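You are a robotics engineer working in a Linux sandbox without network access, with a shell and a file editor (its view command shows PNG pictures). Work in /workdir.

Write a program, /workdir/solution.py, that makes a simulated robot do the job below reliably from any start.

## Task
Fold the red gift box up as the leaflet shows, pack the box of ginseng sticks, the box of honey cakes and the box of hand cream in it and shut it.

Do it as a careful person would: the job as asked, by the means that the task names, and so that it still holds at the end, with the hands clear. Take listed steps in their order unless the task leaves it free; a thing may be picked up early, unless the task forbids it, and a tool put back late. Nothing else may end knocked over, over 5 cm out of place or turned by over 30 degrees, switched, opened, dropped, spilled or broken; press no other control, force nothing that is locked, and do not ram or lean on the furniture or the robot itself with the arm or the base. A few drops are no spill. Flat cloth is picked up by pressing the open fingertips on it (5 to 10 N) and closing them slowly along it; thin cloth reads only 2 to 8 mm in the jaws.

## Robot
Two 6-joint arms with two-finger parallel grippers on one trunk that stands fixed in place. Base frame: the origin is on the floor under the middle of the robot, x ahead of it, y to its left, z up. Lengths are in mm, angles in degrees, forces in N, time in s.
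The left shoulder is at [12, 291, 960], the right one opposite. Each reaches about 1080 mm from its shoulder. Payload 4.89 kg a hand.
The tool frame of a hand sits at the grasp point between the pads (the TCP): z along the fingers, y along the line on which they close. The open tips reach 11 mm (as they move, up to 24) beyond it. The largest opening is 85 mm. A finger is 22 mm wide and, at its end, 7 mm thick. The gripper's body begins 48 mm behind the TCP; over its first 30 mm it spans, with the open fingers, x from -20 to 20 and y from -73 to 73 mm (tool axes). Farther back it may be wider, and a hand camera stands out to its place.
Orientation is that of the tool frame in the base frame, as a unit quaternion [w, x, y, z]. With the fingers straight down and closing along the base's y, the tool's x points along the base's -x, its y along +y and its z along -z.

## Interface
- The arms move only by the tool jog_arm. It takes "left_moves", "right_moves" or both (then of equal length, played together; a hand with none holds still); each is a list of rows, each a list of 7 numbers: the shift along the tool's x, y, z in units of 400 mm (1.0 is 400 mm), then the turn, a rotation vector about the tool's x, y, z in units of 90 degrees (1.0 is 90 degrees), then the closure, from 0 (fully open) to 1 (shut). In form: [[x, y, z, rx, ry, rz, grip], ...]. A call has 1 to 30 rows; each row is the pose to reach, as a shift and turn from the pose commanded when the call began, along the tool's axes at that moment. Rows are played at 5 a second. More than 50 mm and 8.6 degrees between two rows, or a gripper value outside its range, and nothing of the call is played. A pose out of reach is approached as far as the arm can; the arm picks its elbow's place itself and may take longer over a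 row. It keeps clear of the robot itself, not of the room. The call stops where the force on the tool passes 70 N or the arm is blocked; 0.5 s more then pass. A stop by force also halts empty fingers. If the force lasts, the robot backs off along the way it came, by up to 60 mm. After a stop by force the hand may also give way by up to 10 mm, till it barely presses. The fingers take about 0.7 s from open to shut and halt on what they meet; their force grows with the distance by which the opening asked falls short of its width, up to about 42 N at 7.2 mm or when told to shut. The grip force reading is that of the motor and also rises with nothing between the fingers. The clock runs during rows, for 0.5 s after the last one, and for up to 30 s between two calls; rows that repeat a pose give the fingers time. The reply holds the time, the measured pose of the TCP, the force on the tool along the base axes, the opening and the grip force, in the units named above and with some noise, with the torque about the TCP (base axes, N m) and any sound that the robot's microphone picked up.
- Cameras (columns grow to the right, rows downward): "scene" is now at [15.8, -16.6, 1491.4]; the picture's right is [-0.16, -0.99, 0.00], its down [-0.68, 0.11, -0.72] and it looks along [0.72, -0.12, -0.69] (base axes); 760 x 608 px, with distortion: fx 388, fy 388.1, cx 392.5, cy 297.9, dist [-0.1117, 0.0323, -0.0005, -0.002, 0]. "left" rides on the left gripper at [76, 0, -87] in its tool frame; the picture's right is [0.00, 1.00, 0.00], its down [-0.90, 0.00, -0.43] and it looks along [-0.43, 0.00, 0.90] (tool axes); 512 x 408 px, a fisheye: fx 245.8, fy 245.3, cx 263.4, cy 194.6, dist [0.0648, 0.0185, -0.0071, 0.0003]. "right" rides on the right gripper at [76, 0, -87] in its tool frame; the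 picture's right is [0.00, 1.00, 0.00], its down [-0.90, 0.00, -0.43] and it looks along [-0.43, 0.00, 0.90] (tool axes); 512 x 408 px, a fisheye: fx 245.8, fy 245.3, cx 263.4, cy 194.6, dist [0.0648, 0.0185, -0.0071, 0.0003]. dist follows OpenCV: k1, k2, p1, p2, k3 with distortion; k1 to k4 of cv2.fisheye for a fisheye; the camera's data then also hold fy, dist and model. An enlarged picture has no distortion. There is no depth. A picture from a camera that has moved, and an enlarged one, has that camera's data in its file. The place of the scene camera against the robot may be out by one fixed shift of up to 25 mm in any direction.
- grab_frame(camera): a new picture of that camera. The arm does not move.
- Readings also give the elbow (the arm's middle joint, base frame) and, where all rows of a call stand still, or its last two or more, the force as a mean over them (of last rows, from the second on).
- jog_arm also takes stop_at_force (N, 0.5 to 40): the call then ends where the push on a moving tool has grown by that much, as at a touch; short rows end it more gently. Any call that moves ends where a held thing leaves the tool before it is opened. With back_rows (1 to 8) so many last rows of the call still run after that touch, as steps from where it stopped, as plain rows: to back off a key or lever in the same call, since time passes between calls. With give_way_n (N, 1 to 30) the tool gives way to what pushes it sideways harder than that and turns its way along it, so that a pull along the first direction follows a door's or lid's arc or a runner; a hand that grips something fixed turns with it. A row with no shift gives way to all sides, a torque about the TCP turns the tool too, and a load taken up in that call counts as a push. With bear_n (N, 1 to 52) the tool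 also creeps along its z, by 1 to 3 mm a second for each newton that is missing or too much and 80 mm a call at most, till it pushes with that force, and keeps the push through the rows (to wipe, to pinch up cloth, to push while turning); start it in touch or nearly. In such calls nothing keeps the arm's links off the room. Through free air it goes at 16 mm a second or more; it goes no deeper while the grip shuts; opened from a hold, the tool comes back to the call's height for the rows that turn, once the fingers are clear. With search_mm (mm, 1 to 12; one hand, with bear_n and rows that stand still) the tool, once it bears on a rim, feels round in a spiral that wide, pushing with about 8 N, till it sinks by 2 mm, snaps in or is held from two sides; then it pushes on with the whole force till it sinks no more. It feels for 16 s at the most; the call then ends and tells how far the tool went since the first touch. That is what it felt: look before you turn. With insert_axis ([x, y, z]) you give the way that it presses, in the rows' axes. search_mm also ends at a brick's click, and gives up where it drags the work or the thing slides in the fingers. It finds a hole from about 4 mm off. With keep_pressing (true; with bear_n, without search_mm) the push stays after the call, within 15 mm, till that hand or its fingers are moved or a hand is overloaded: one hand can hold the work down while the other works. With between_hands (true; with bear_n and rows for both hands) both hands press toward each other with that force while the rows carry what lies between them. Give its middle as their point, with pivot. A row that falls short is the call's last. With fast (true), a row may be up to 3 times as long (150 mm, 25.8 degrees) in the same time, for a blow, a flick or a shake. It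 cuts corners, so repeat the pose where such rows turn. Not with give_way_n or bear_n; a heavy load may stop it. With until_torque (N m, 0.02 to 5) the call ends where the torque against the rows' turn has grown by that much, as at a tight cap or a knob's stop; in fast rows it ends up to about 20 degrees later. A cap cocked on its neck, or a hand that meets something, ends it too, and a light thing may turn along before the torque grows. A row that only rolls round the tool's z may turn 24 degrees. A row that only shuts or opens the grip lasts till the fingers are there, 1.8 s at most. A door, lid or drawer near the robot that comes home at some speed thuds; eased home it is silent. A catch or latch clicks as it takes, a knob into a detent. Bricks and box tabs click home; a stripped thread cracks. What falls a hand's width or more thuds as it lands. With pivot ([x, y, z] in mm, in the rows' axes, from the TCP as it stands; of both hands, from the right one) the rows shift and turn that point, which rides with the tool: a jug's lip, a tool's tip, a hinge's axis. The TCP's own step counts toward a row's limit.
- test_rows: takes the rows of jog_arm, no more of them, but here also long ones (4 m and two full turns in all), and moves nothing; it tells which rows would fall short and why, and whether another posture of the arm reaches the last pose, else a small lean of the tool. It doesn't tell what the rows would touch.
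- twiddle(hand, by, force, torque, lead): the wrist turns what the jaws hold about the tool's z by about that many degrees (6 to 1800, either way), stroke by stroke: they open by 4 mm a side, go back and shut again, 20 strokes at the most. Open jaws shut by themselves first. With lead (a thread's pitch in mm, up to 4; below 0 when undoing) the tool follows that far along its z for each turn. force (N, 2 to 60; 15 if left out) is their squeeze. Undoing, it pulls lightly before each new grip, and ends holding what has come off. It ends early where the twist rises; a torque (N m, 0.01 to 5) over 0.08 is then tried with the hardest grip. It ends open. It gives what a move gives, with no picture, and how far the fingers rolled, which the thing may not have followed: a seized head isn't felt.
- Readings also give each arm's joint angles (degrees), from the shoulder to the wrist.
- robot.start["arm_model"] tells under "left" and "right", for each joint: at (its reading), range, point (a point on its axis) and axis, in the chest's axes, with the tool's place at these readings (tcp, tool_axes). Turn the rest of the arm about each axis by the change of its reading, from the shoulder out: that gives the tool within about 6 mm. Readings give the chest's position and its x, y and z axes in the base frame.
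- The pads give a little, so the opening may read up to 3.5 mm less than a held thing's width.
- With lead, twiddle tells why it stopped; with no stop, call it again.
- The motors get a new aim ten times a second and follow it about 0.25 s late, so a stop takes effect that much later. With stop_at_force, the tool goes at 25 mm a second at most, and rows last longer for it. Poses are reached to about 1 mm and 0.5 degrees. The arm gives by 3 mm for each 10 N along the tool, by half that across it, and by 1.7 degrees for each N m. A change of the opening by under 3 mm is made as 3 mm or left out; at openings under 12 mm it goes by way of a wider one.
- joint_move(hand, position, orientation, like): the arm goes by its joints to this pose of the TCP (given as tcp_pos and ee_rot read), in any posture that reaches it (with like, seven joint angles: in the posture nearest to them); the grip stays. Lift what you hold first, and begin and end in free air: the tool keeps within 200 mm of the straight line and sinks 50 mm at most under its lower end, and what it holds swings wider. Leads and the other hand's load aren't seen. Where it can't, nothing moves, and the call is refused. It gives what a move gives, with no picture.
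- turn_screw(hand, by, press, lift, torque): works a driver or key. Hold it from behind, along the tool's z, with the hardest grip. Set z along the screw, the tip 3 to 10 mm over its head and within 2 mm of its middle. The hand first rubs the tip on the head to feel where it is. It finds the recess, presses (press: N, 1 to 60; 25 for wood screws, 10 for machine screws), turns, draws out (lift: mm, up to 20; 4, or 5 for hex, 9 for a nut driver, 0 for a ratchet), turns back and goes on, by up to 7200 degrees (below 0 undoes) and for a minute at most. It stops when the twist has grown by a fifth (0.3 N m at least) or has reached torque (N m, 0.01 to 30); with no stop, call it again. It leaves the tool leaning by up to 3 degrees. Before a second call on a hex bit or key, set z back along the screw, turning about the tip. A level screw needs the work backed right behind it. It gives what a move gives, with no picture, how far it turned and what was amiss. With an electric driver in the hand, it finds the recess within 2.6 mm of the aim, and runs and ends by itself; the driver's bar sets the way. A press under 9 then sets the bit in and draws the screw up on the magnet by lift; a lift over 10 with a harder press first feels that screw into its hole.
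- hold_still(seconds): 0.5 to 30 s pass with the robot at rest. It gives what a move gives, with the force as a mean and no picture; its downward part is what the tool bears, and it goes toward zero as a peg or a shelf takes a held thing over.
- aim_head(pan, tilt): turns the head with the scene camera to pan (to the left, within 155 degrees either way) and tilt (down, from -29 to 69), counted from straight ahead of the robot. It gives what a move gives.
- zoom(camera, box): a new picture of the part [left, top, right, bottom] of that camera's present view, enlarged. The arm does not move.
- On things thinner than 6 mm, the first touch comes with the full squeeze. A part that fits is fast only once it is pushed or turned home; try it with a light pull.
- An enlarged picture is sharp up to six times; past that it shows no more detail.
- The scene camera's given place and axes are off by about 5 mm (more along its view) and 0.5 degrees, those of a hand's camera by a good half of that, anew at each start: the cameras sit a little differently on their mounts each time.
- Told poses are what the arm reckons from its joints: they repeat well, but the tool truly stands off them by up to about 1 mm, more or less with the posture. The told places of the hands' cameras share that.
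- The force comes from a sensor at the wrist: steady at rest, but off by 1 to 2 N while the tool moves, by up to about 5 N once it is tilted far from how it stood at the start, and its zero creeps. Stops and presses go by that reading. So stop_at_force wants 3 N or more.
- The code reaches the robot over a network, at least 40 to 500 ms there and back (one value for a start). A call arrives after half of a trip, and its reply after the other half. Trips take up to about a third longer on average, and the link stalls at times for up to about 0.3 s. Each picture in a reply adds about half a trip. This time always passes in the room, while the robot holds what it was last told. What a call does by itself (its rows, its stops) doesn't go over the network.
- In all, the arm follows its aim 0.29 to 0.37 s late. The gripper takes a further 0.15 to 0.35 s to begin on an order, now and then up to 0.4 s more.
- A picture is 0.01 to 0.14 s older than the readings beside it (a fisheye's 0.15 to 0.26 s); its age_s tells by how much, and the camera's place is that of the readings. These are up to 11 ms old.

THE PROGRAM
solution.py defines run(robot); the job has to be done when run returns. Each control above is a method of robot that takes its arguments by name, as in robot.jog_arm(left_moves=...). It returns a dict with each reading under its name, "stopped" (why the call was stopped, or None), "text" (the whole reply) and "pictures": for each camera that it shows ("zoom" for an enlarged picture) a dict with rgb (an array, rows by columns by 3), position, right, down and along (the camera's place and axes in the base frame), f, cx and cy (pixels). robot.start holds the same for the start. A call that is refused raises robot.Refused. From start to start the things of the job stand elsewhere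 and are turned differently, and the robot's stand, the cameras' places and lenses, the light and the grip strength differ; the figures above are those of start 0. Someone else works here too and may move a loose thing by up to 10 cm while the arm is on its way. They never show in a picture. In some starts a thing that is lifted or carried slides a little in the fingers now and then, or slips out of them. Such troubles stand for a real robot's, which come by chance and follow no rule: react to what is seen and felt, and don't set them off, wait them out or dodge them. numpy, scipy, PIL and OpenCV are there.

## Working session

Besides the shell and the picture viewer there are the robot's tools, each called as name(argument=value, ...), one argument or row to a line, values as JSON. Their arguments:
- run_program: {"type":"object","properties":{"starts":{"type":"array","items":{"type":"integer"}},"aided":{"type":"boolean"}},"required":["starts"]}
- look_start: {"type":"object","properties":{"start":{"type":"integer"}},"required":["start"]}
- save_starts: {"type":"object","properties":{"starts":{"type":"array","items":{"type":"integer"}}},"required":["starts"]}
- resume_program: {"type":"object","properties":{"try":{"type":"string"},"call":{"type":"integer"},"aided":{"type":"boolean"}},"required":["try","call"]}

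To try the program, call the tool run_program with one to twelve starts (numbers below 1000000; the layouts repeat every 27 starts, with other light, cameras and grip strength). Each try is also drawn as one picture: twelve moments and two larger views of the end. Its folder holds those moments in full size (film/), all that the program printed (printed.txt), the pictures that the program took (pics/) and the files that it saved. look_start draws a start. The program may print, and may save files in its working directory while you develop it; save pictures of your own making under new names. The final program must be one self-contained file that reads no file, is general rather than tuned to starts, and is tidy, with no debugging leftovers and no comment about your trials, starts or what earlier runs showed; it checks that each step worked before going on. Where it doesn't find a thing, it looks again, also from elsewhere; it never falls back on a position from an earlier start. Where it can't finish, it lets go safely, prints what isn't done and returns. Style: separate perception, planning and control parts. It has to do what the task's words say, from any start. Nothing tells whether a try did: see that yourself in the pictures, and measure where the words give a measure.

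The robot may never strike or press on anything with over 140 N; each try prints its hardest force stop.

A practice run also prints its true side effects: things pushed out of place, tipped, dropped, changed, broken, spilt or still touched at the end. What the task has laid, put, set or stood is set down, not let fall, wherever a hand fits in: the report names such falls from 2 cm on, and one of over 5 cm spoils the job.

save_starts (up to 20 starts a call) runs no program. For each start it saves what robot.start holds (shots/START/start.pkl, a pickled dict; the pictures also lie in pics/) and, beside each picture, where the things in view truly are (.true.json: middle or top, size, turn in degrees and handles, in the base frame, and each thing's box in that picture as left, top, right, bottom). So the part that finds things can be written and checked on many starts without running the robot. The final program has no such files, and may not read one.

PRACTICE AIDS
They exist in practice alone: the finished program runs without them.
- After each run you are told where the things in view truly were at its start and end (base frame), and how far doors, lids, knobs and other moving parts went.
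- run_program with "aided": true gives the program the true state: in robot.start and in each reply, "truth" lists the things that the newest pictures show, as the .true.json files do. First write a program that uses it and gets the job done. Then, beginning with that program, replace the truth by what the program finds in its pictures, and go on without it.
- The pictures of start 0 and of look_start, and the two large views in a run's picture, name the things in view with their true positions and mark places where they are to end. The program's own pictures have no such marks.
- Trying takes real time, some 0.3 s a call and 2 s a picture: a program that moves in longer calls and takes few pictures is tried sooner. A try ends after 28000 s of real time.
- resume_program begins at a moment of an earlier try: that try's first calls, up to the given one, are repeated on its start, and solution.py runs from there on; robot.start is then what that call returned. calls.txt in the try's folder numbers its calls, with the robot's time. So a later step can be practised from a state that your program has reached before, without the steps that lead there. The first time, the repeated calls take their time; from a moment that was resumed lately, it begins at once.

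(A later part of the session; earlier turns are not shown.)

run_program(
  starts=[0],
  aided=true,
)

```text
start 0: the program ran to its end; ended at 12 s after 11 calls; force stops 0; side effects: none; picture: runs/003_start0/film.png
truly, at the start (base frame, mm): red gift box middle [716.0, -73.0, 726.0], turned -13.0 degrees; box of ginseng sticks middle [931.0, -406.0, 737.0], turned -40.0 degrees; red gift box inside top [717.0, -69.0, 728.0], turned -13.0 degrees; box of honey cakes middle [991.0, -335.0, 737.0], turned -40.0 degrees; box of hand cream middle [1050.0, -265.0, 737.0], turned -40.0 degrees; red gift box front wall middle [695.0, -167.0, 726.0], turned to 0.0 degrees (shut 90.0, open 0.0); red gift box left back ear middle [620.0, 47.0, 726.0], turned to 0.0 degrees (shut 90.0, open 0.0); red gift box left lid wing middle [647.0, 139.0, 726.0], turned to 0.0 degrees (shut 90.0, open 0.0); red gift box left front ear middle [577.0, -138.0, 726.0], turned to -0.0 degrees (shut 90.0, open 0.0); red gift box left wall top middle [544.0, -33.0, 726.0], turned to 0.0 degrees (shut 90.0, open 0.0); red gift box left inner wall middle [505.0, -24.0, 726.0], turned to 0.0 degrees (shut 90.0, open 0.0); red gift box left outer wall middle [584.0, -43.0, 726.0], turned to -0.0 degrees (shut 90.0, open 0.0); red gift box right front ear middle [813.0, -193.0, 726.0], turned to -0.0 degrees (shut 90.0, open 0.0); red gift box back wall middle [738.0, 21.0, 726.0], turned to -0.0 degrees (shut 90.0, open 0.0); red gift box lid middle [760.0, 113.0, 726.0], turned to -0.0 degrees (shut 90.0, open 0.0); red gift box tuck flap middle [780.0, 202.0, 726.0], turned to -0.0 degrees (shut 90.0, open 0.0)
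truly, at the end (base frame, mm): red gift box middle [716.0, -73.0, 726.0], turned -13.0 degrees; box of ginseng sticks middle [931.0, -406.0, 737.0], turned -40.0 degrees; red gift box inside top [717.0, -69.0, 728.0], turned -13.0 degrees; box of honey cakes middle [991.0, -335.0, 737.0], turned -40.0 degrees; box of hand cream middle [1050.0, -265.0, 737.0], turned -40.0 degrees; red gift box left outer wall middle [584.0, -43.0, 726.0], turned to -0.0 degrees (shut 90.0, open 0.0); red gift box back wall middle [738.0, 21.0, 726.0], turned to -0.0 degrees (shut 90.0, open 0.0); red gift box front wall middle [695.0, -167.0, 726.0], turned to 0.0 degrees (shut 90.0, open 0.0); red gift box left back ear middle [620.0, 47.0, 726.0], turned to 0.0 degrees (shut 90.0, open 0.0); red gift box left front ear middle [577.0, -138.0, 726.0], turned to -0.0 degrees (shut 90.0, open 0.0); red gift box left wall top middle [544.0, -33.0, 726.0], turned to 0.0 degrees (shut 90.0, open 0.0); red gift box left inner wall middle [505.0, -24.0, 726.0], turned to 0.0 degrees (shut 90.0, open 0.0); red gift box right outer wall middle [849.0, -104.0, 726.0], turned to -0.0 degrees (shut 90.0, open 0.0); red gift box right back ear middle [856.0, -8.0, 726.0], turned to 0.0 degrees (shut 90.0, open 0.0); red gift box lid middle [760.0, 113.0, 726.0], turned to -0.0 degrees (shut 90.0, open 0.0); red gift box right front ear middle [813.0, -193.0, 726.0], turned to -0.0 degrees (shut 90.0, open 0.0)
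truly, parts that move: red gift box front wall turns from 90 (shut) to 0 (open) degrees: 0 at the start, 0 to 0 on the way, 0 at the end; red gift box left back ear turns from 90 (shut) to 0 (open) degrees: 0 at the start, 0 to 0 on the way, 0 at the end; red gift box left lid wing turns from 90 (shut) to 0 (open) degrees: 0 at the start, 0 to 0 on the way, 0 at the end; red gift box left front ear turns from 90 (shut) to 0 (open) degrees: -0 at the start, -0 to -0 on the way, -0 at the end; red gift box left wall top turns from 90 (shut) to 0 (open) degrees: 0 at the start, 0 to 0 on the way, 0 at the end; red gift box left inner wall turns from 90 (shut) to 0 (open) degrees: 0 at the start, 0 to 0 on the way, 0 at the end; red gift box left outer wall turns from 90 (shut) to 0 (open) degrees: -0 at the start, -0 to -0 on the way, -0 at the end; red gift box right front ear turns from 90 (shut) to 0 (open) degrees: -0 at the start, -0 to -0 on the way, -0 at the end
 0.0, 1.0, -0.002]
left_contact_force: [-0.1, -0.3, 0.3]
left_moment: [0.05, -0.01, 0.01]
left_finger_gap: 85.2
left_gripper_force: 0.1
left_joint angles: [-28.3, -24.9, 0.0, 115.5, 90.6, 89.7, -28.3]
left_elbow: [-94.0, 329.0, 1346.0]
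right_tcp_pos: [633.8, -396.3, 964.2]
right_ee_rot: [0.0, 0.0, 1.0, 0.0]
right_contact_force: [-0.3, 0.0, 0.4]
right_moment: [-0.01, -0.03, -0.01]
right_finger_gap: 85.2
right_gripper_force: 0.1
right_joint angles: [-11.1, 14.1, 0.0, 101.0, 115.1, 90.0, -11.1]
right_elbow: [163.0, -432.9, 1372.0]
left joints allow a turn about the tool's z of: [140.0, -200.0]
chest position: [-0.0, 0.1, 960.1]
chest axes: [[1.0, 0.0001, 0.0001], [-0.0001, 1.0, 0.0], [-0.0001, 0.0, 1.0]]
head pan, tilt: [-9.3, 43.5]
[]
taken
time_s: 8.7
left_tcp_pos: [706.2, 6.8, 1009.6]
left_ee_rot: [-0.201, 0.102, 0.974, 0.022]
left_contact_force: [0.2, -0.3, -0.2]
left_moment: [0.04, 0.03, -0.02]
left_finger_gap: 85.2
left_gripper_force: 0.1
left_joint angles: [21.4, 66.0, 0.0, 3.5, 46.4, 86.4, 8.7]
left_elbow: [419.1, 272.0, 1133.0]
left hand out of reach, approached as far as the arm can: row 15 (row 15: joint 3 at its end (1 is at the shoulder); short by 38.0 mm and 2.0 degrees)
right_tcp_pos: [633.8, -396.3, 964.1]
right_ee_rot: [0.0, 0.0, 1.0, 0.0]
right_contact_force: [0.1, 0.4, -0.2]
right_moment: [-0.08, 0.02, 0.0]
right_finger_gap: 85.2
right_gripper_force: 0.0
right_joint angles: [-11.1, 14.1, 0.0, 101.0, 115.1, 90.0, -11.1]
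right_elbow: [163.0, -432.9, 1372.0]
left joints allow a turn about the tool's z of: [180.0, -160.0]
chest position: [0.1, 0.1, 960.1]
chest axes: [[1.0, -0.0001, 0.0], [0.0001, 1.0, 0.0], [0.0, 0.0, 1.0]]
head pan, tilt: [-9.3, 43.5]
[]
time_s: 11.2
left_tcp_pos: [666.6, -60.8, 846.3]
left_ee_rot: [-0.002, 0.114, 0.993, 0.003]
left_contact_force: [0.1, -0.8, 0.4]
left_moment: [0.11, 0.0, 0.01]
left_finger_gap: 0.0
left_gripper_force: 24.5
left_joint angles: [28.5, 46.4, 0.0, 68.3, 114.3, 90.2, 15.4]
left_elbow: [326.9, 267.1, 1253.0]
right_tcp_pos: [633.8, -396.4, 964.0]
right_ee_rot: [0.0, 0.0, 1.0, 0.0]
right_contact_force: [-0.1, 0.0, -0.2]
right_moment: [-0.02, -0.01, -0.02]
right_finger_gap: 85.2
right_gripper_force: 0.0
right_joint angles: [-11.1, 14.1, 0.0, 101.0, 115.1, 90.0, -11.1]
right_elbow: [163.0, -432.9, 1372.0]
left joints allow a turn about the tool's z of: [190.0, -160.0]
chest position: [0.1, 0.1, 960.1]
chest axes: [[1.0, 0.0, 0.0], [0.0, 1.0, 0.0001], [0.0, -0.0001, 1.0]]
head pan, tilt: [-9.3, 43.5]
[]
```

```bash
cd /workdir; ls -R runs/003_start0 | head -70; cat runs/003_start0/calls.txt; head -c 1500 runs/003_start0/printed.txt
```

```text
runs/003_start0:
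calls.txt
film
film.png
pics
printed.txt
solution.py

runs/003_start0/film:
00_0s.png
01_0s.png
02_3s.png
03_3s.png
04_3s.png
05_9s.png
06_9s.png
07_12s.png
08_12s.png
09_12s.png
10_12s.png
11_12s.png

runs/003_start0/pics:
000_left.json
000_left.png
000_right.json
000_right.png
000_scene.json
000_scene.png
002_scene.json
002_scene.png
003_zoom.json
003_zoom.png
004_zoom.json
004_zoom.png
005_zoom.json
005_zoom.png
008_left.json
008_left.png
010_left.json
010_left.png
011_scene.json
011_scene.png
012_zoom.json
012_zoom.png
1 2.8 s jog_arm
2 3.1 s grab_frame
3 3.5 s zoom
4 3.9 s zoom
5 4.3 s zoom
6 8.7 s jog_arm
7 9.0 s grab_frame
8 11.2 s jog_arm
9 11.4 s grab_frame
10 11.8 s grab_frame
11 12.2 s zoom
[{'name': 'red gift box', 'centre': [716.0, -73.0, 726.0], 'size': [196.0, 118.0, 3.0], 'yaw': -13.0, 'tilt': 0, 'foot_top_z': [725.0, 728.0]}, {'name': 'box of ginseng sticks', 'centre': [931.0, -406.0, 737.0], 'size': [125.0, 54.0, 17.0], 'yaw': -40.0, 'tilt': 0, 'foot_top_z': [729.0, 746.0]}, {'name': 'red gift box inside', 'top': [717.0, -69.0, 728.0], 'size': [152.0, 91.0], 'yaw': -13.0}, {'name': 'box of honey cakes', 'centre': [991.0, -335.0, 737.0], 'size': [110.0, 52.0, 17.0], 'yaw': -40.0, 'tilt': 0, 'foot_top_z': [729.0, 746.0]}, {'name': 'box of hand cream', 'centre': [1050.0, -265.0, 737.0], 'size': [120.0, 42.0, 17.0], 'yaw': -40.0, 'tilt': 0, 'foot_top_z': [729.0, 746.0]}, {'name': 'red gift box front wall', 'centre': [695.0, -167.0, 726.0], 'moves': 'turns', 'axis': [-0.97, 0.23, 0.0], 'pivot': [703.0, -131.0, 726.0], 'now': 0.0, 'shut_open': [90.0, 0.0]}, {'name': 'red gift box left back ear', 'centre': [620.0, 47.0, 726.0], 'handles': [[599.0, 48.0, 726.0]], 'moves': 'turns', 'axis': [0.23, 0.97, 0.0], 'pivot': [646.0, 43.0, 726.0], 'now': 0.0, 'shut_open':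 [90.0, 0.0]}, {'name': 'red gift box left lid wing', 'centre': [647.0, 139.0, 726.0], 'handles': [[621.0, 156.0, 726.0]], 'moves': 'turns', 'axis': [0.23, 0.97, 0.0], 'pivot': [674.0, 131.0, 726.0], 'now': 0.0, 'shut_open': [90.0, 0.0]}, {'name': 'red gift box left front ear', 'centre': [577.0, -138.0, 726.0], 'handles': [[558.0, -130.0, 726.0]], 'moves': 'turns', 'axis': [0.23, 0.97, 0.0], 'pivot': [602.
```

View /workdir/runs/003_start0/pics/003_zoom.png

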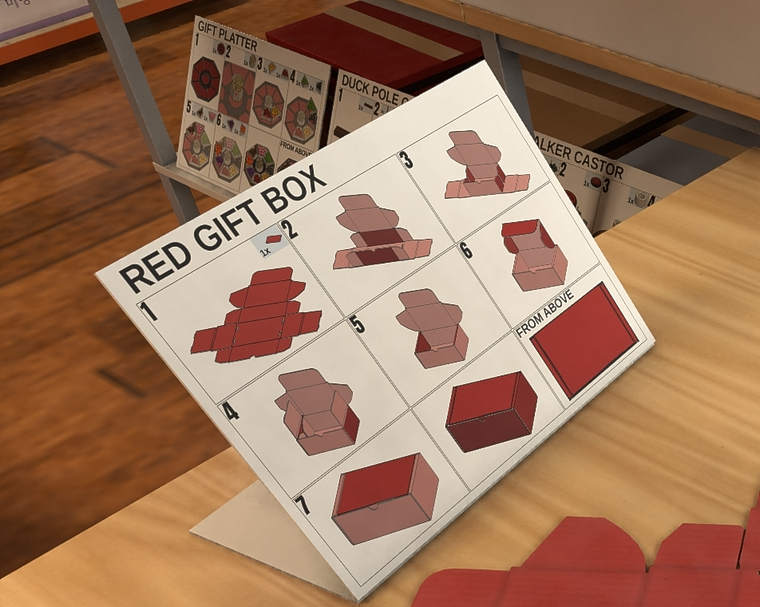

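View /workdir/runs/003_start0/pics/004_zoom.png

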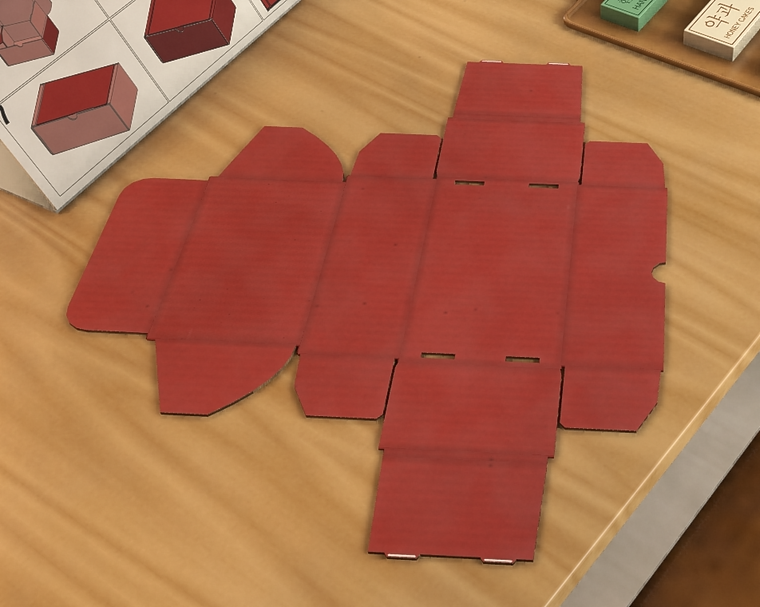

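View /workdir/runs/003_start0/pics/008_left.png

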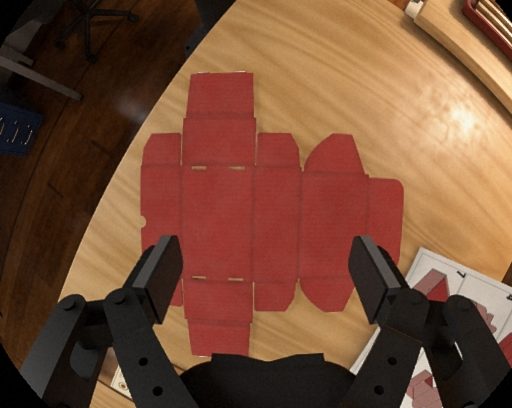

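View /workdir/runs/003_start0/pics/010_left.png

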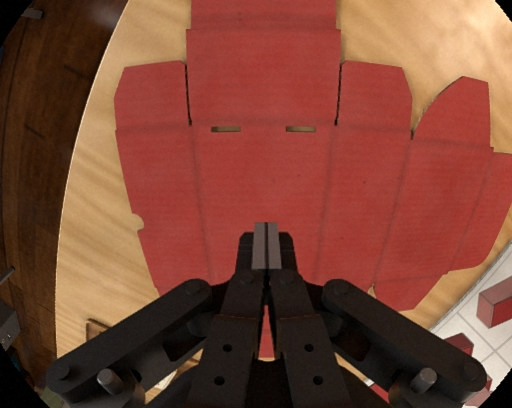

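View /workdir/runs/003_start0/pics/012_zoom.png

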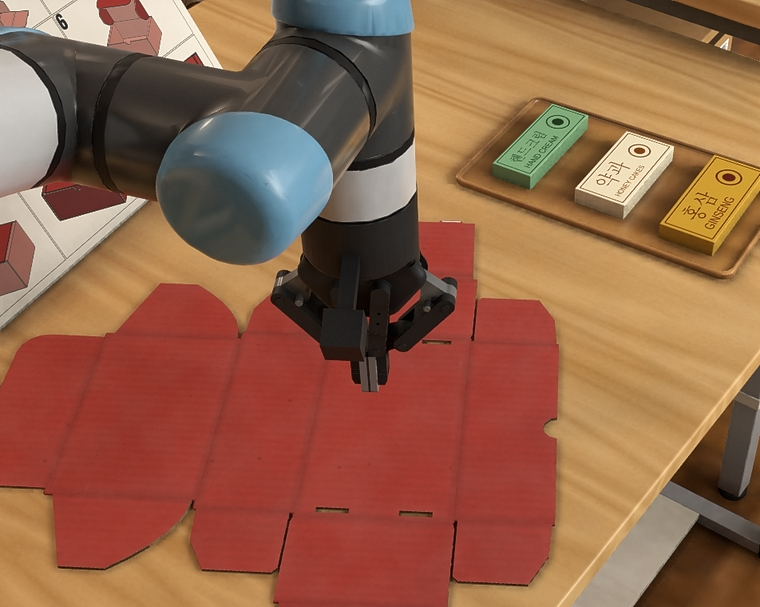

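View /workdir/runs/003_start0/film.png

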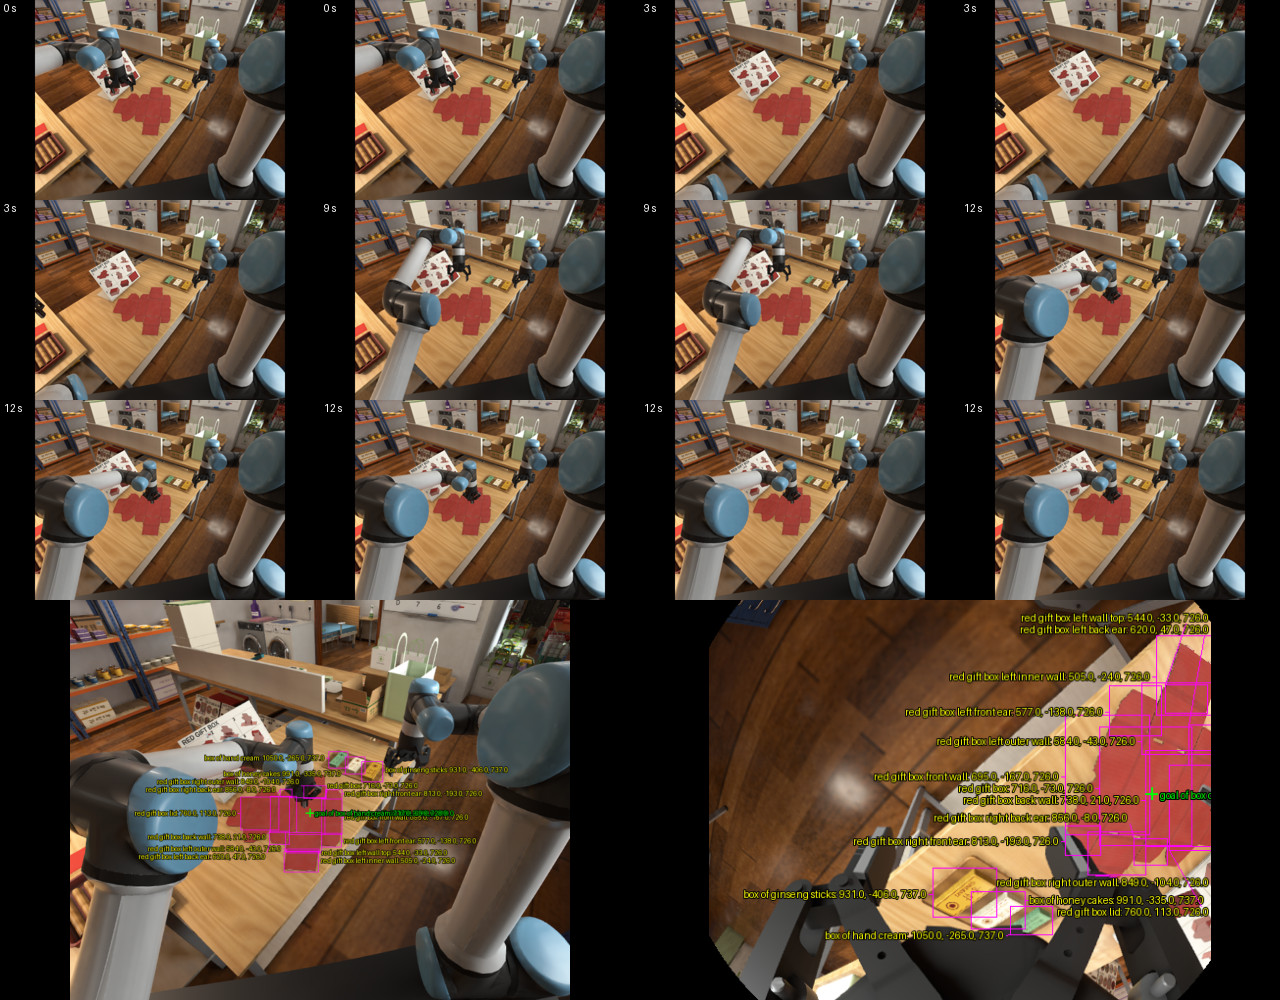

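```bash
cd /workdir; cat > tmp/geo.py <<'E'
import json,pickle,numpy as np,collections
acc=collections.defaultdict(list)
poses={}
for s in range(27):
    T={}
    for c in ['scene','left','right']:
        for t in json.load(open(f'shots/{s}/pics/000_{c}.true.json'))['things']: T[t['name']]=t
    b=T['red gift box']; c=np.array(b['centre']); y=np.radians(b['yaw'])
    R=np.array([[np.cos(y),-np.sin(y),0],[np.sin(y),np.cos(y),0],[0,0,1]])
    for n,t in T.items():
        if n.startswith('red gift box '):
            for k in ('centre','pivot','top'):
                if k in t: acc[n[13:],k].append(R.T@(np.array(t[k])-c))
            if 'handles' in t: acc[n[13:],'h'].append(R.T@(np.array(t['handles'][0])-c))
            if 'axis' in t: acc[n[13:],'ax'].append(R.T@(np.array(t['axis'])))
    if 'gift box leaflet' in T: print(s,T['gift box leaflet'])
for k in sorted(acc): print(k,np.mean(acc[k],0).round(1),len(acc[k]))
E
python3 tmp/geo.py
python3 - <<'E'
from PIL import Image
im=Image.open('/workdir/runs/003_start0/pics/003_zoom.png').crop((160,90,660,580)).resize((1500,1470),Image.LANCZOS); im.save('/workdir/tmp/a.jpg',quality=90)
E
```

```text
1 {'name': 'gift box leaflet', 'centre': [975.0, 254.0, 858.0], 'size': [420.0, 193.0, 265.0], 'yaw': -50.0, 'tilt': 0, 'foot_top_z': [725.0, 990.0], 'box': [404, 215, 570, 403]}
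('back wall', 'ax') [ 1. -0.  0.] 24
('back wall', 'centre') [ 0.2 96.6  0. ] 24
('back wall', 'pivot') [ 0.2 58.9  0. ] 24
('front wall', 'ax') [-1.  0.  0.] 22
('front wall', 'centre') [ -0.2 -96.3   0. ] 22
('front wall', 'pivot') [ -0. -59.   0.] 22
('inside', 'top') [0.1 4.  2. ] 27
('left back ear', 'ax') [0. 1. 0.] 27
('left back ear', 'centre') [-121.3   95.3    0. ] 27
('left back ear', 'h') [-141.7   91.4    0. ] 27
('left back ear', 'pivot') [-94.6  97.3   0. ] 27
('left front ear', 'ax') [0. 1. 0.] 27
('left front ear', 'centre') [-121.5  -94.9    0. ] 27
('left front ear', 'h') [-141.9  -91.1    0. ] 27
('left front ear', 'pivot') [-95.  -97.2   0. ] 27
('left inner wall', 'ax') [0. 1. 0.] 27
('left inner wall', 'centre') [-2.171e+02  2.000e-01  0.000e+00] 27
('left inner wall', 'h') [-246.3    0.4    0. ] 27
('left inner wall', 'pivot') [-1.801e+02  1.000e-01  0.000e+00] 27
('left lid wing', 'ax') [0. 1. 0.] 27
('left lid wing', 'centre') [-114.7  191.3    0. ] 27
('left lid wing', 'h') [-144.6  202.3    0. ] 27
('left lid wing', 'pivot') [-86.7 189.8   0. ] 27
('left outer wall', 'ax') [0. 1. 0.] 27
('left outer wall', 'centre') [-1.361e+02  1.000e-01  0.000e+00] 27
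('left outer wall', 'pivot') [-98.4   0.1   0. ] 27
('left wall top', 'ax') [0. 1. 0.] 27
('left wall top', 'centre') [-176.8    0.3    0. ] 27
('left wall top', 'pivot') [-173.3    0.2    0. ] 27
('lid', 'ax') [ 1. -0.  0.] 22
('lid', 'centre') [  0.3 191.5   0. ] 22
('lid', 'pivot') [  0.2 134.    0. ] 22
('right back ear', 'ax') [-0. -1.  0.] 9
('right back ear', 'centre') [121.7  94.5   0. ] 9
('right back ear', 'h') [142.   90.5   0. ] 9
('right back ear', 'pivot') [95.2 96.8  0. ] 9
('right front ear', 'ax') [-0. -1.  0.] 14
('right front ear', 'centre') [121.2 -95.1   0. ] 14
('right front ear', 'h') [141.9 -91.5   0. ] 14
('right front ear', 'pivot') [ 94.9 -97.3   0. ] 14
('right inner wall', 'ax') [-0. -1.  0.] 4
('right inner wall', 'centre') [217.2  -0.7   0. ] 4
('right inner wall', 'h') [246.5  -0.9   0. ] 4
('right inner wall', 'pivot') [180.2  -0.8   0. ] 4
('right lid wing', 'ax') [-0. -1.  0.] 5
('right lid wing', 'centre') [115.4 190.9   0. ] 5
('right lid wing', 'h') [145.3 201.7   0. ] 5
('right lid wing', 'pivot') [ 87.4 189.5   0. ] 5
('right outer wall', 'ax') [-0. -1.  0.] 5
('right outer wall', 'centre') [136.3  -0.8   0. ] 5
('right outer wall', 'pivot') [98.3 -0.6  0. ] 5
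('right wall top', 'ax') [-0. -1.  0.] 6
('right wall top', 'centre') [177.1  -0.4   0. ] 6
('right wall top', 'pivot') [173.4  -0.3   0. ] 6
('tuck flap', 'ax') [ 1. -0.  0.] 20
('tuck flap', 'centre') [  0.5 282.6   0. ] 20
('tuck flap', 'h') [  0.6 308.7   0. ] 20
('tuck flap', 'pivot') [  0.5 248.4   0. ] 20
```

View /workdir/tmp/a.jpg

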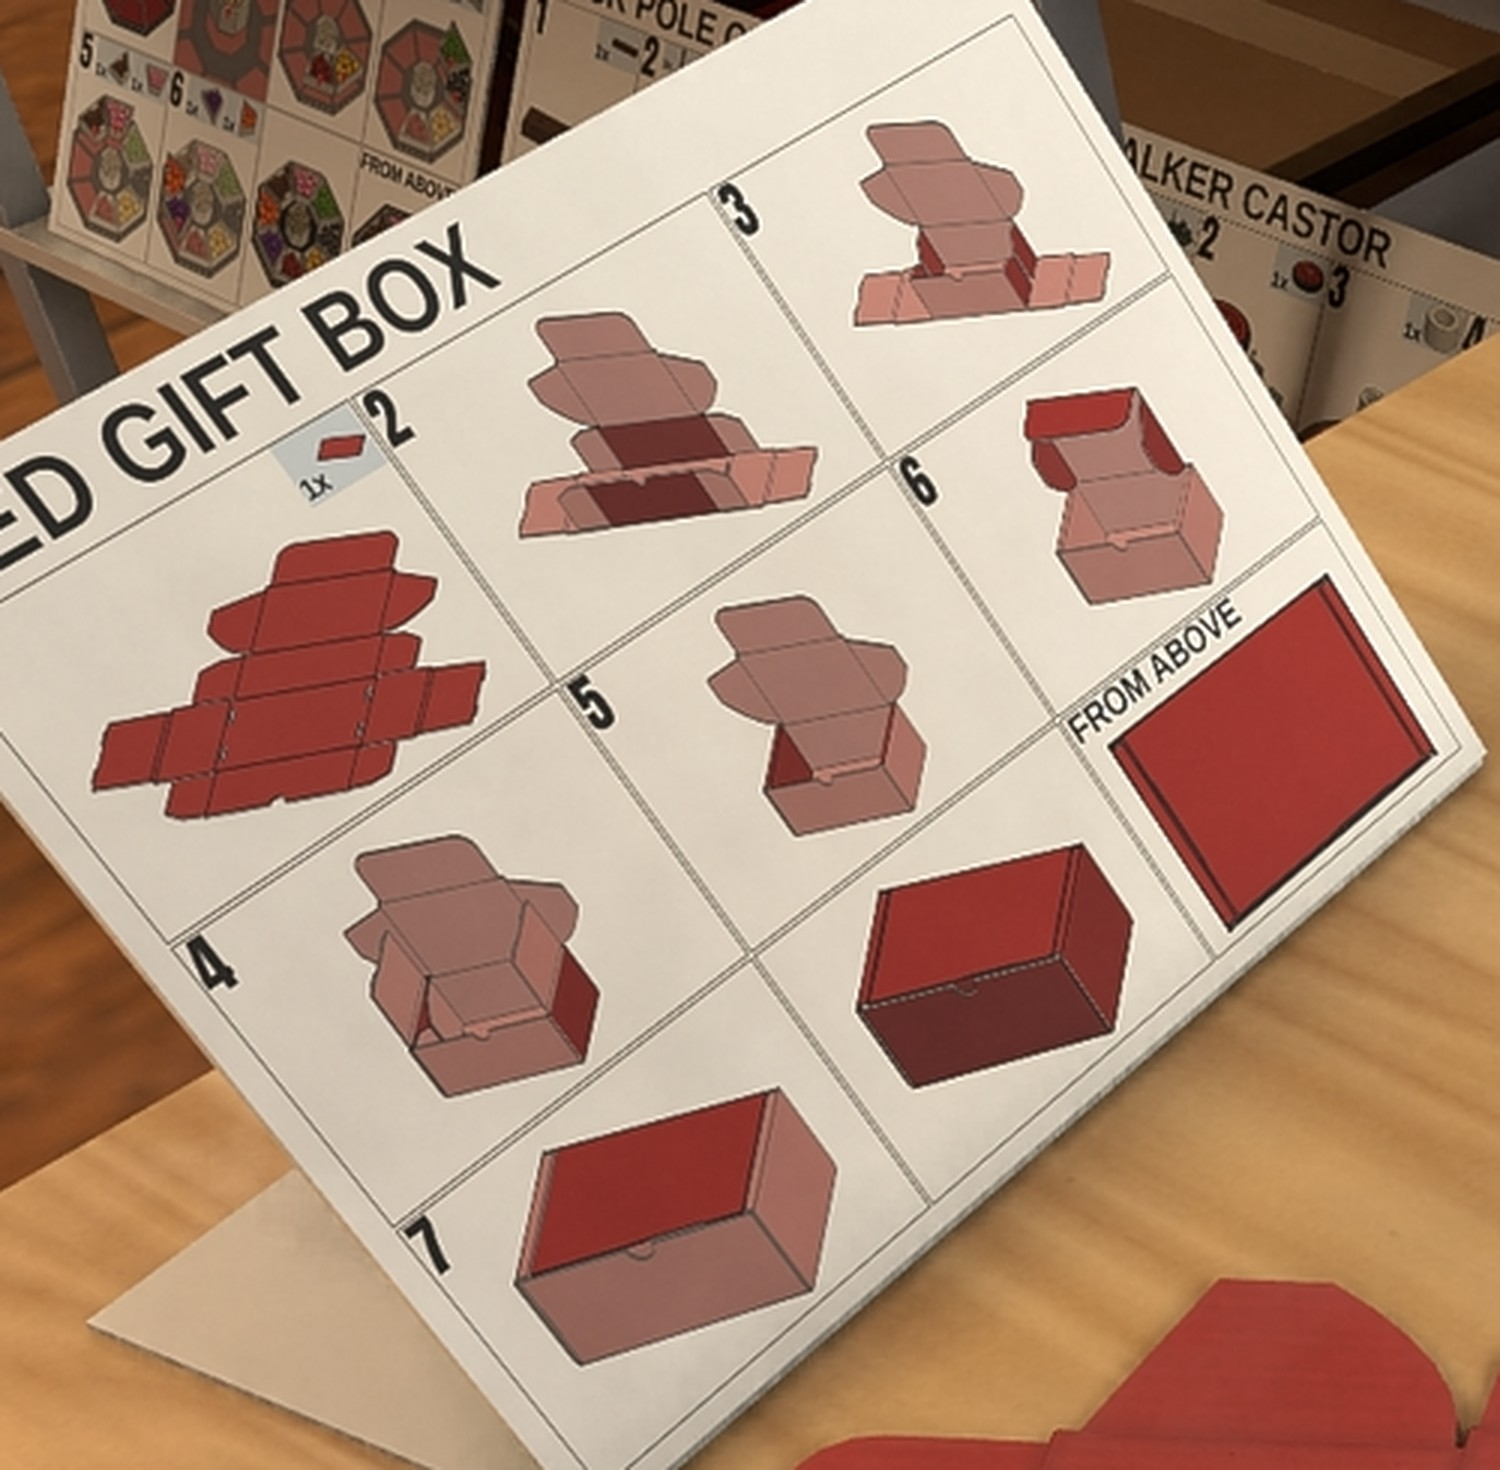

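```bash
cd /workdir; mkdir -p dev; cat > dev/lib0.py <<'E'
import numpy as np, pickle
from scipy.spatial.transform import Rotation as Rot
np.set_printoptions(precision=1,suppress=True,linewidth=200)
def quat(q): return Rot.from_quat([q[1],q[2],q[3],q[0]]).as_matrix()
def rot(ax,deg):
    if isinstance(ax,str): ax=np.eye(3)['xyz'.index(ax)]
    ax=np.array(ax,float); return Rot.from_rotvec(ax/np.linalg.norm(ax)*deg,degrees=True).as_matrix()
def V(*a): return np.array(a,float)
def tipext(gap):
    dy=37-(85.4-gap)/2
    return 11+np.sqrt(57.5**2-dy**2)-44
def tool(heading,lean=0,toward=0):
    """fingers down, camera on the side `heading` (deg); the body leans by lean deg to the side `toward`."""
    R=rot('z',heading)@np.diag([1.,-1,-1])
    return rot([-np.sin(np.radians(toward)),np.cos(np.radians(toward)),0],lean)@R
NOM={'back wall':(0,96.5),'front wall':(0,-96.5),'left back ear':(-121.4,95),'left front ear':(-121.4,-95),'right back ear':(121.4,95),'right front ear':(121.4,-95),
 'left inner wall':(-217.1,0),'right inner wall':(217.1,0),'left lid wing':(-115,191.1),'right lid wing':(115,191.1),'left outer wall':(-136.2,0),'right outer wall':(136.2,0),
 'left wall top':(-176.9,0),'right wall top':(176.9,0),'lid':(0,191.5),'tuck flap':(0,282.6)}
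SHORT={'back wall':'B','front wall':'F','left back ear':'lbe','left front ear':'lfe','right back ear':'rbe','right front ear':'rfe','left inner wall':'li','right inner wall':'ri','left lid wing':'lw','right lid wing':'rw','left outer wall':'lo','right outer wall':'ro','left wall top':'lt','right wall top':'rt','lid':'L','tuck flap':'T'}
class Bot:
    def __init__(s,robot):
        s.r=robot; s.s=robot.start; s.cmd={}; s.g={}; s.T={}; s.n=0
        s.O=V(0,0,0); s.B=np.eye(3)
        s.take(robot.start)
        for h in ('left','right'):
            s.sync(h); s.g[h]=float(np.clip(1-s.s[h+'_finger_gap']/85,0,1))
            if s.g[h]>.97: s.g[h]=1.
    def take(s,r):
        if 'left_tcp_pos' in r: s.s=r
        s.T={t['name'].replace('red gift box ',''):t for t in r.get('truth',[])}
        return r
    def sync(s,h): s.cmd[h]=(np.array(s.s[h+'_tcp_pos']),quat(s.s[h+'_ee_rot']))
    def frame(s,flat=True):
        b=s.T['red gift box']; c=V(*b['centre']); y=b['yaw']
        if flat:
            A=np.array([NOM[n] for n in s.T if n in NOM]+[(0,0)]); Q=np.array([s.T[n]['centre'][:2] for n in s.T if n in NOM]+[c[:2]])
            a=A-A.mean(0); q=Q-Q.mean(0); y=np.degrees(np.arctan2((a[:,0]*q[:,1]-a[:,1]*q[:,0]).sum(),(a*q).sum()))
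            c[:2]=Q.mean(0)-rot('z',y)[:2,:2]@A.mean(0)
        s.O=V(c[0],c[1],725); s.B=rot('z',y); s.yaw=y
        print('frame',s.O,y)
    def ext(s,h): return tipext(85*(1-s.g[h]))
    def tip(s,h,cmd=False):
        p,R=s.cmd[h] if cmd else (np.array(s.s[h+'_tcp_pos']),quat(s.s[h+'_ee_rot']))
        return s.B.T@(p+R[:,2]*s.ext(h)-s.O)
    def ori(s,h): return s.B.T@s.cmd[h][1]
    def force(s,h): return s.B.T@np.array(s.s[h+'_contact_force'])
    def ang(s):
        b=s.T.get('red gift box')
        o=' '.join(f"{SHORT[n]}={t['now']:.0f}" for n,t in sorted(s.T.items()) if n in SHORT and abs(t['now'])>0.5)
        if b: o+=f" box{s.B.T@(V(*b['centre'])-s.O)} y{b['yaw']-s.yaw:.0f} t{b['tilt']}"
        return o
    def log(s,h,tag=''):
        print(f"#{s.n} {tag} {h[0]} tip{s.tip(h)} F{s.force(h)} gap{s.s[h+'_finger_gap']} | {s.ang()}", s.s['stopped'] or '', *[l for l in s.s['text'].split('\n') if 'reach' in l or 'sound' in l or 'hear' in l or 'click' in l])
    def dense(s,h,way,step,turn=8):
        p,R=s.cmd[h]; g=s.g[h]; out=[]
        for w in way:
            R1=s.B@w[1] if w[1] is not None else R
            g1=w[2] if len(w)>2 else g
            p1=s.O+s.B@V(*w[0])-R1[:,2]*tipext(85*(1-g1))
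            rv=Rot.from_matrix(R.T@R1).as_rotvec()
            n=int(max(np.linalg.norm(p1-p)/step,np.degrees(np.linalg.norm(rv))/turn))+1
            for k in range(1,n+1): out.append((p+(p1-p)*k/n,R@Rot.from_rotvec(rv*k/n).as_matrix(),g+(g1-g)*k/n))
            p,R,g=p1,R1,g1
        return out
    def play(s,P,**kw):
        n=max(len(v) for v in P.values())
        P={h:v+[v[-1]]*(n-len(v)) for h,v in P.items()}
        for i in range(0,n,30):
            a={}
            for h,v in P.items():
                p0,R0=s.cmd[h]
                a[h+'_moves']=[[float(x) for x in list(R0.T@(p-p0)/400)+list(Rot.from_matrix(R0.T@R).as_rotvec(degrees=True)/90)+[g]] for p,R,g in v[i:i+30]]
            r=s.take(s.r.jog_arm(**a,**kw)); s.n+=1
            for h,v in P.items():
                p,R,g=v[i:i+30][-1]; s.cmd[h]=(p,R); s.g[h]=g
                if r['stopped'] or 'bear_n' in kw or 'give_way_n' in kw or 'out of reach' in r['text']: s.sync(h)
            if r['stopped']: break
        return r
    def go(s,h,*way,step=40,tag=None,**kw):
        r=s.play({h:s.dense(h,way,step)},**kw)
        if tag is not None or r['stopped'] or 'out of reach' in r['text']: s.log(h,tag or '')
        return r
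    def still(s,t=.5):
        s.n+=1; return s.take(s.r.hold_still(seconds=t))
    def shot(s,at=(0,0,30),size=170):
        if not hasattr(s,'cam'):
            s.cam=s.r.start['pictures'].get('scene') or s.r.grab_frame(camera='scene')['pictures']['scene']
        c=s.cam; d=s.O+s.B@V(*at)-c['position']; z=d@c['along']
        u=c['cx']+c['f']*(d@c['right'])/z; v=c['cy']+c['f']*(d@c['down'])/z
        s.n+=1; return s.take(s.r.zoom(camera='scene',box=[int(u-size*.625),int(v-size/2),int(u+size*.625),int(v+size/2)]))
    def grab(s,c):
        s.n+=1; return s.take(s.r.grab_frame(camera=c))
E
cat > dev/e1.py <<'E'
def run(robot):
    b=Bot(robot); b.frame()
    RL=tool(180,25,135); RR=tool(180,0,0)
    b.go('left',((-60,35,150),RL,1),((-60,35,15),RL),tag='over')
    b.go('left',((-60,35,-3),RL),stop_at_force=4,step=3,tag='touch'); print(b.s['text'])
    p=b.tip('left'); b.go('left',(p,None),(p,None),(p,None),bear_n=15,keep_pressing=True,tag='press'); print(b.s['text'][-400:])
    b.go('right',((40,-146,150),RR,1),((40,-146,12),RR),tag='over')
    b.go('right',((40,-146,-3),RR),stop_at_force=4,step=2,tag='touch')
    z0=b.tip('right')[2]
    b.go('right',((40,-146,z0+3),RR),tag='up')
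    b.shot()
    b.go('right',((40,-146,.8),RR),tag='low')
    for y in (-143,-141,-140,-139,-138):
        b.go('right',((40,y,.8),RR),tag='push')
    for a in (3,6,10,15,20,30):
        t=np.radians(a); b.go('right',((40,-59-7-72*np.cos(t),.8+72*np.sin(t)),RR),tag=f'a{a}')
    b.shot(); b.log('left')
E
cat > mk.sh <<'E'
#!/bin/bash
cd /workdir; cat "$@" > solution.py
E
chmod +x mk.sh; ./mk.sh dev/lib0.py dev/e1.py
```

```text
(no output)
```

run_program(
  starts=[0],
  aided=true,
)

```text
start 0: the program ran to its end; ended at 29 s after 20 calls; force stops 0; side effects: gift box is still touched; picture: runs/004_start0/film.png
truly, at the start (base frame, mm): red gift box middle [716.0, -73.0, 726.0], turned -13.0 degrees; box of ginseng sticks middle [931.0, -406.0, 737.0], turned -40.0 degrees; red gift box inside top [717.0, -69.0, 728.0], turned -13.0 degrees; box of honey cakes middle [991.0, -335.0, 737.0], turned -40.0 degrees; box of hand cream middle [1050.0, -265.0, 737.0], turned -40.0 degrees; red gift box front wall middle [695.0, -167.0, 726.0], turned to 0.0 degrees (shut 90.0, open 0.0); red gift box left back ear middle [620.0, 47.0, 726.0], turned to 0.0 degrees (shut 90.0, open 0.0); red gift box left lid wing middle [647.0, 139.0, 726.0], turned to 0.0 degrees (shut 90.0, open 0.0); red gift box left front ear middle [577.0, -138.0, 726.0], turned to -0.0 degrees (shut 90.0, open 0.0); red gift box left wall top middle [544.0, -33.0, 726.0], turned to 0.0 degrees (shut 90.0, open 0.0); red gift box left inner wall middle [505.0, -24.0, 726.0], turned to 0.0 degrees (shut 90.0, open 0.0); red gift box left outer wall middle [584.0, -43.0, 726.0], turned to -0.0 degrees (shut 90.0, open 0.0); red gift box right front ear middle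 [813.0, -193.0, 726.0], turned to -0.0 degrees (shut 90.0, open 0.0); red gift box back wall middle [738.0, 21.0, 726.0], turned to -0.0 degrees (shut 90.0, open 0.0); red gift box lid middle [760.0, 113.0, 726.0], turned to -0.0 degrees (shut 90.0, open 0.0); red gift box tuck flap middle [780.0, 202.0, 726.0], turned to -0.0 degrees (shut 90.0, open 0.0)
truly, at the end (base frame, mm): red gift box middle [718.0, -75.0, 726.0], turned -13.0 degrees; box of ginseng sticks middle [931.0, -406.0, 737.0], turned -40.0 degrees; red gift box inside top [719.0, -71.0, 728.0], turned -13.0 degrees; box of honey cakes middle [991.0, -335.0, 737.0], turned -40.0 degrees; box of hand cream middle [1050.0, -265.0, 737.0], turned -40.0 degrees; red gift box front wall middle [697.0, -169.0, 727.0], turned to -0.0 degrees (shut 90.0, open 0.0); red gift box left back ear middle [621.0, 45.0, 727.0], turned to 0.0 degrees (shut 90.0, open 0.0); red gift box left outer wall middle [586.0, -44.0, 726.0], turned to 0.0 degrees (shut 90.0, open 0.0); red gift box back wall middle [740.0, 19.0, 726.0], turned to 0.0 degrees (shut 90.0, open 0.0); red gift box right front ear middle [815.0, -195.0, 727.0], turned to -0.0 degrees (shut 90.0, open 0.0); red gift box left wall top middle [546.0, -35.0, 727.0], turned to -0.0 degrees (shut 90.0, open 0.0); red gift box left front ear middle [579.0, -140.0, 727.0], turned to 0.0 degrees (shut 90.0, open 0.0); red gift box left inner wall middle [507.0, -26.0, 727.0], turned to -0.0 degrees (shut 90.0, open 0.0); red gift box left lid wing middle [649.0, 137.0, 727.0], turned to 0.0 degrees (shut 90.0, open 0.0); red gift box lid middle [761.0, 112.0, 727.0], turned to -0.0 degrees (shut 90.0, open 0.0); red gift box right outer wall middle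 [851.0, -105.0, 727.0], turned to 0.0 degrees (shut 90.0, open 0.0)
truly, parts that move: red gift box front wall turns from 90 (shut) to 0 (open) degrees: 0 at the start, 0 to 0 on the way, -0 at the end; red gift box left back ear turns from 90 (shut) to 0 (open) degrees: 0 at the start, 0 to 0 on the way, 0 at the end; red gift box left lid wing turns from 90 (shut) to 0 (open) degrees: 0 at the start, 0 to 0 on the way, 0 at the end; red gift box left front ear turns from 90 (shut) to 0 (open) degrees: -0 at the start, -0 to -0 on the way, 0 at the end; red gift box left wall top turns from 90 (shut) to 0 (open) degrees: 0 at the start, 0 to 0 on the way, -0 at the end; red gift box left inner wall turns from 90 (shut) to 0 (open) degrees: 0 at the start, 0 to 0 on the way, -0 at the end; red gift box left outer wall turns from 90 (shut) to 0 (open) degrees: -0 at the start, -0 to -0 on the way, 0 at the end; red gift box right front ear turns from 90 (shut) to 0 (open) degrees: -0 at the start, -0 to -0 on the way, -0 at the end
90.0, -11.1]
right_elbow: [163.0, -432.9, 1372.0]
left joints allow a turn about the tool's z of: [180.0, -160.0]
chest position: [0.1, 0.1, 960.1]
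chest axes: [[1.0, 0.0, 0.0], [0.0, 1.0, 0.0], [0.0, 0.0, 1.0]]
head pan, tilt: [-9.3, 43.5]
stopped in row 6 (left hand): the force on the tool changed by as much as was asked; the commanded pose now lies on the row's line, as far along as the tool got
#3 press l tip[-58.4  33.9   6. ] F[-2.6  2.6 11.6] gap0.0 |  box[ 1.7 -0.5  1. ] y0 t0 
17, 0.12]
right_moment: [0.03, -0.01, 0.01]
right_finger_gap: 85.2
right_gripper_force: 0.0
right_joint angles: [-11.1, 14.1, 0.0, 101.0, 115.1, 90.0, -11.1]
right_elbow: [163.0, -432.9, 1372.0]
left joints allow a turn about the tool's z of: [180.0, -160.0]
chest position: [-0.1, 0.2, 960.1]
chest axes: [[1.0, 0.0, 0.0003], [0.0, 1.0, -0.0001], [-0.0003, 0.0001, 1.0]]
head pan, tilt: [-9.3, 43.5]
#4 over r tip[  39.5 -145.5   12.1] F[-0.4  0.2  0. ] gap0.0 |  box[ 2.  -1.5  1. ] y0 t0 
#5 touch r tip[  39.5 -145.9    0.2] F[0.  0.3 0.1] gap0.0 |  box[ 2.  -1.5  1. ] y0 t0 stopped in row 8 (right hand): the force on the tool changed by as much as was asked; the commanded pose now lies on the row's line, as far along as the tool got
#6 up r tip[  40.2 -145.9    2.5] F[-0.3  0.4 -0.8] gap0.0 |  box[ 2.  -1.5  1. ] y0 t0 
#8 low r tip[  39.9 -146.     0.7] F[ 0.2  0.  -0.2] gap0.0 |  box[ 2.  -1.5  1. ] y0 t0 
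#9 push r tip[  39.9 -143.1    0.7] F[-0.3  0.  -0.3] gap0.0 |  box[ 2.  -1.5  1. ] y0 t0 
#10 push r tip[  40.3 -141.1    0.4] F[-0.5 -0.  -0.5] gap0.0 |  box[ 2.  -1.5  1. ] y0 t0 
#11 push r tip[  39.8 -140.1    1.6] F[ 0.  -1.3  0.1] gap0.0 |  box[ 2.  -1.5  1. ] y0 t0 
#12 push r tip[  40.1 -139.6    2. ] F[-0.9 -2.9  3.3] gap0.0 |  box[ 2.  -1.5  1. ] y0 t0 
#13 push r tip[  40.2 -139.3    2.2] F[-0.9 -2.9  3.2] gap0.0 |  box[ 2.  -1.5  1. ] y0 t0 
#14 a3 r tip[  40.2 -137.7    4.1] F[-0.4 -0.4 -0.2] gap0.0 |  box[ 2.  -1.5  1. ] y0 t0 
#15 a6 r tip[  40.1 -137.7    8.1] F[ 0.1 -0.1 -0.3] gap0.0 |  box[ 2.  -1.5  1. ] y0 t0 
#16 a10 r tip[  39.9 -136.9   13.1] F[-0.3  0.1 -0.4] gap0.0 |  box[ 2.  -1.5  1. ] y0 t0 
#17 a15 r tip[  40.1 -135.3   19.1] F[-0.2  0.1 -0.8] gap0.0 |  box[ 2.  -1.5  1. ] y0 t0 
#18 a20 r tip[  39.7 -133.5   24.9] F[-0.3  0.1 -0.5] gap0.0 |  box[ 2.  -1.5  1. ] y0 t0 
#19 a30 r tip[  41.1 -127.8   35.8] F[-0.1 -0.2 -0.3] gap0.0 |  box[ 2.  -1.5  1. ] y0 t0 
#20  l tip[-57.7  33.4   5.8] F[-2.8  2.5 13.9] gap0.0 |  box[ 2.  -1.5  1. ] y0 t0
```

```bash
cd /workdir; cat > last.sh <<'E'
#!/bin/bash
ls -d /workdir/runs/*/ | sort | tail -${1:-1} | head -1
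E
chmod +x last.sh; cat > sheet.py <<'E'
#!/usr/bin/env python3
import sys,glob,os
from PIL import Image,ImageDraw
# sheet.py [run-prefix|-] cols width [numbers...]
runs=sorted(glob.glob('/workdir/runs/*/'))
r=runs[-1] if len(sys.argv)<2 or sys.argv[1]=='-' else [x for x in runs if os.path.basename(x[:-1]).startswith(sys.argv[1])][-1]
cols=int(sys.argv[2]) if len(sys.argv)>2 else 2; w=int(sys.argv[3]) if len(sys.argv)>3 else 600
fs=[f for f in sorted(glob.glob(r+'pics/*.png')) if not os.path.basename(f).startswith('000')]
if len(sys.argv)>4:
    a=sys.argv[4:]
    if a[0][0]=='-': fs=fs[int(a[0]):]
    elif a[0] in('zoom','left','right','scene'): fs=[f for f in fs if a[0] in os.path.basename(f)]; fs=fs[int(a[1]):(int(a[2]) if len(a)>2 else None)] if len(a)>1 else fs
    else: fs=[f for f in fs if int(os.path.basename(f).split('_')[0]) in map(int,a)]
h=int(w*.8); M=Image.new('RGB',(cols*w,((len(fs)-1)//cols+1)*h))
for i,f in enumerate(fs):
    im=Image.open(f).convert('RGB').resize((w,h),Image.LANCZOS); ImageDraw.Draw(im).text((4,2),os.path.basename(f)[:-4],fill=(0,255,0),font_size=16); M.paste(im,(i%cols*w,i//cols*h))
M.save('/workdir/tmp/s.jpg',quality=88); print(r,len(fs))
E
chmod +x sheet.py; ./sheet.py - 2 700; grep '#' $(./last.sh)printed.txt | head -3
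```

```text
/workdir/runs/004_start0/ 2
#1 over l tip[-60.   34.7  15.3] F[ 0.  -0.2  0.6] gap0.0 |  box[-0.4  0.   1. ] y0 t0 
#2 touch l tip[-60.2  34.9   7. ] F[ 0.  -0.2  2.3] gap0.0 |  box[-0.4  0.   1. ] y0 t0 stopped in row 6 (left hand): the force on the tool changed by as much as was asked; the commanded pose now lies on the row's line, as far along as the tool got
#3 press l tip[-58.4  33.9   6. ] F[-2.6  2.6 11.6] gap0.0 |  box[ 1.7 -0.5  1. ] y0 t0 
```

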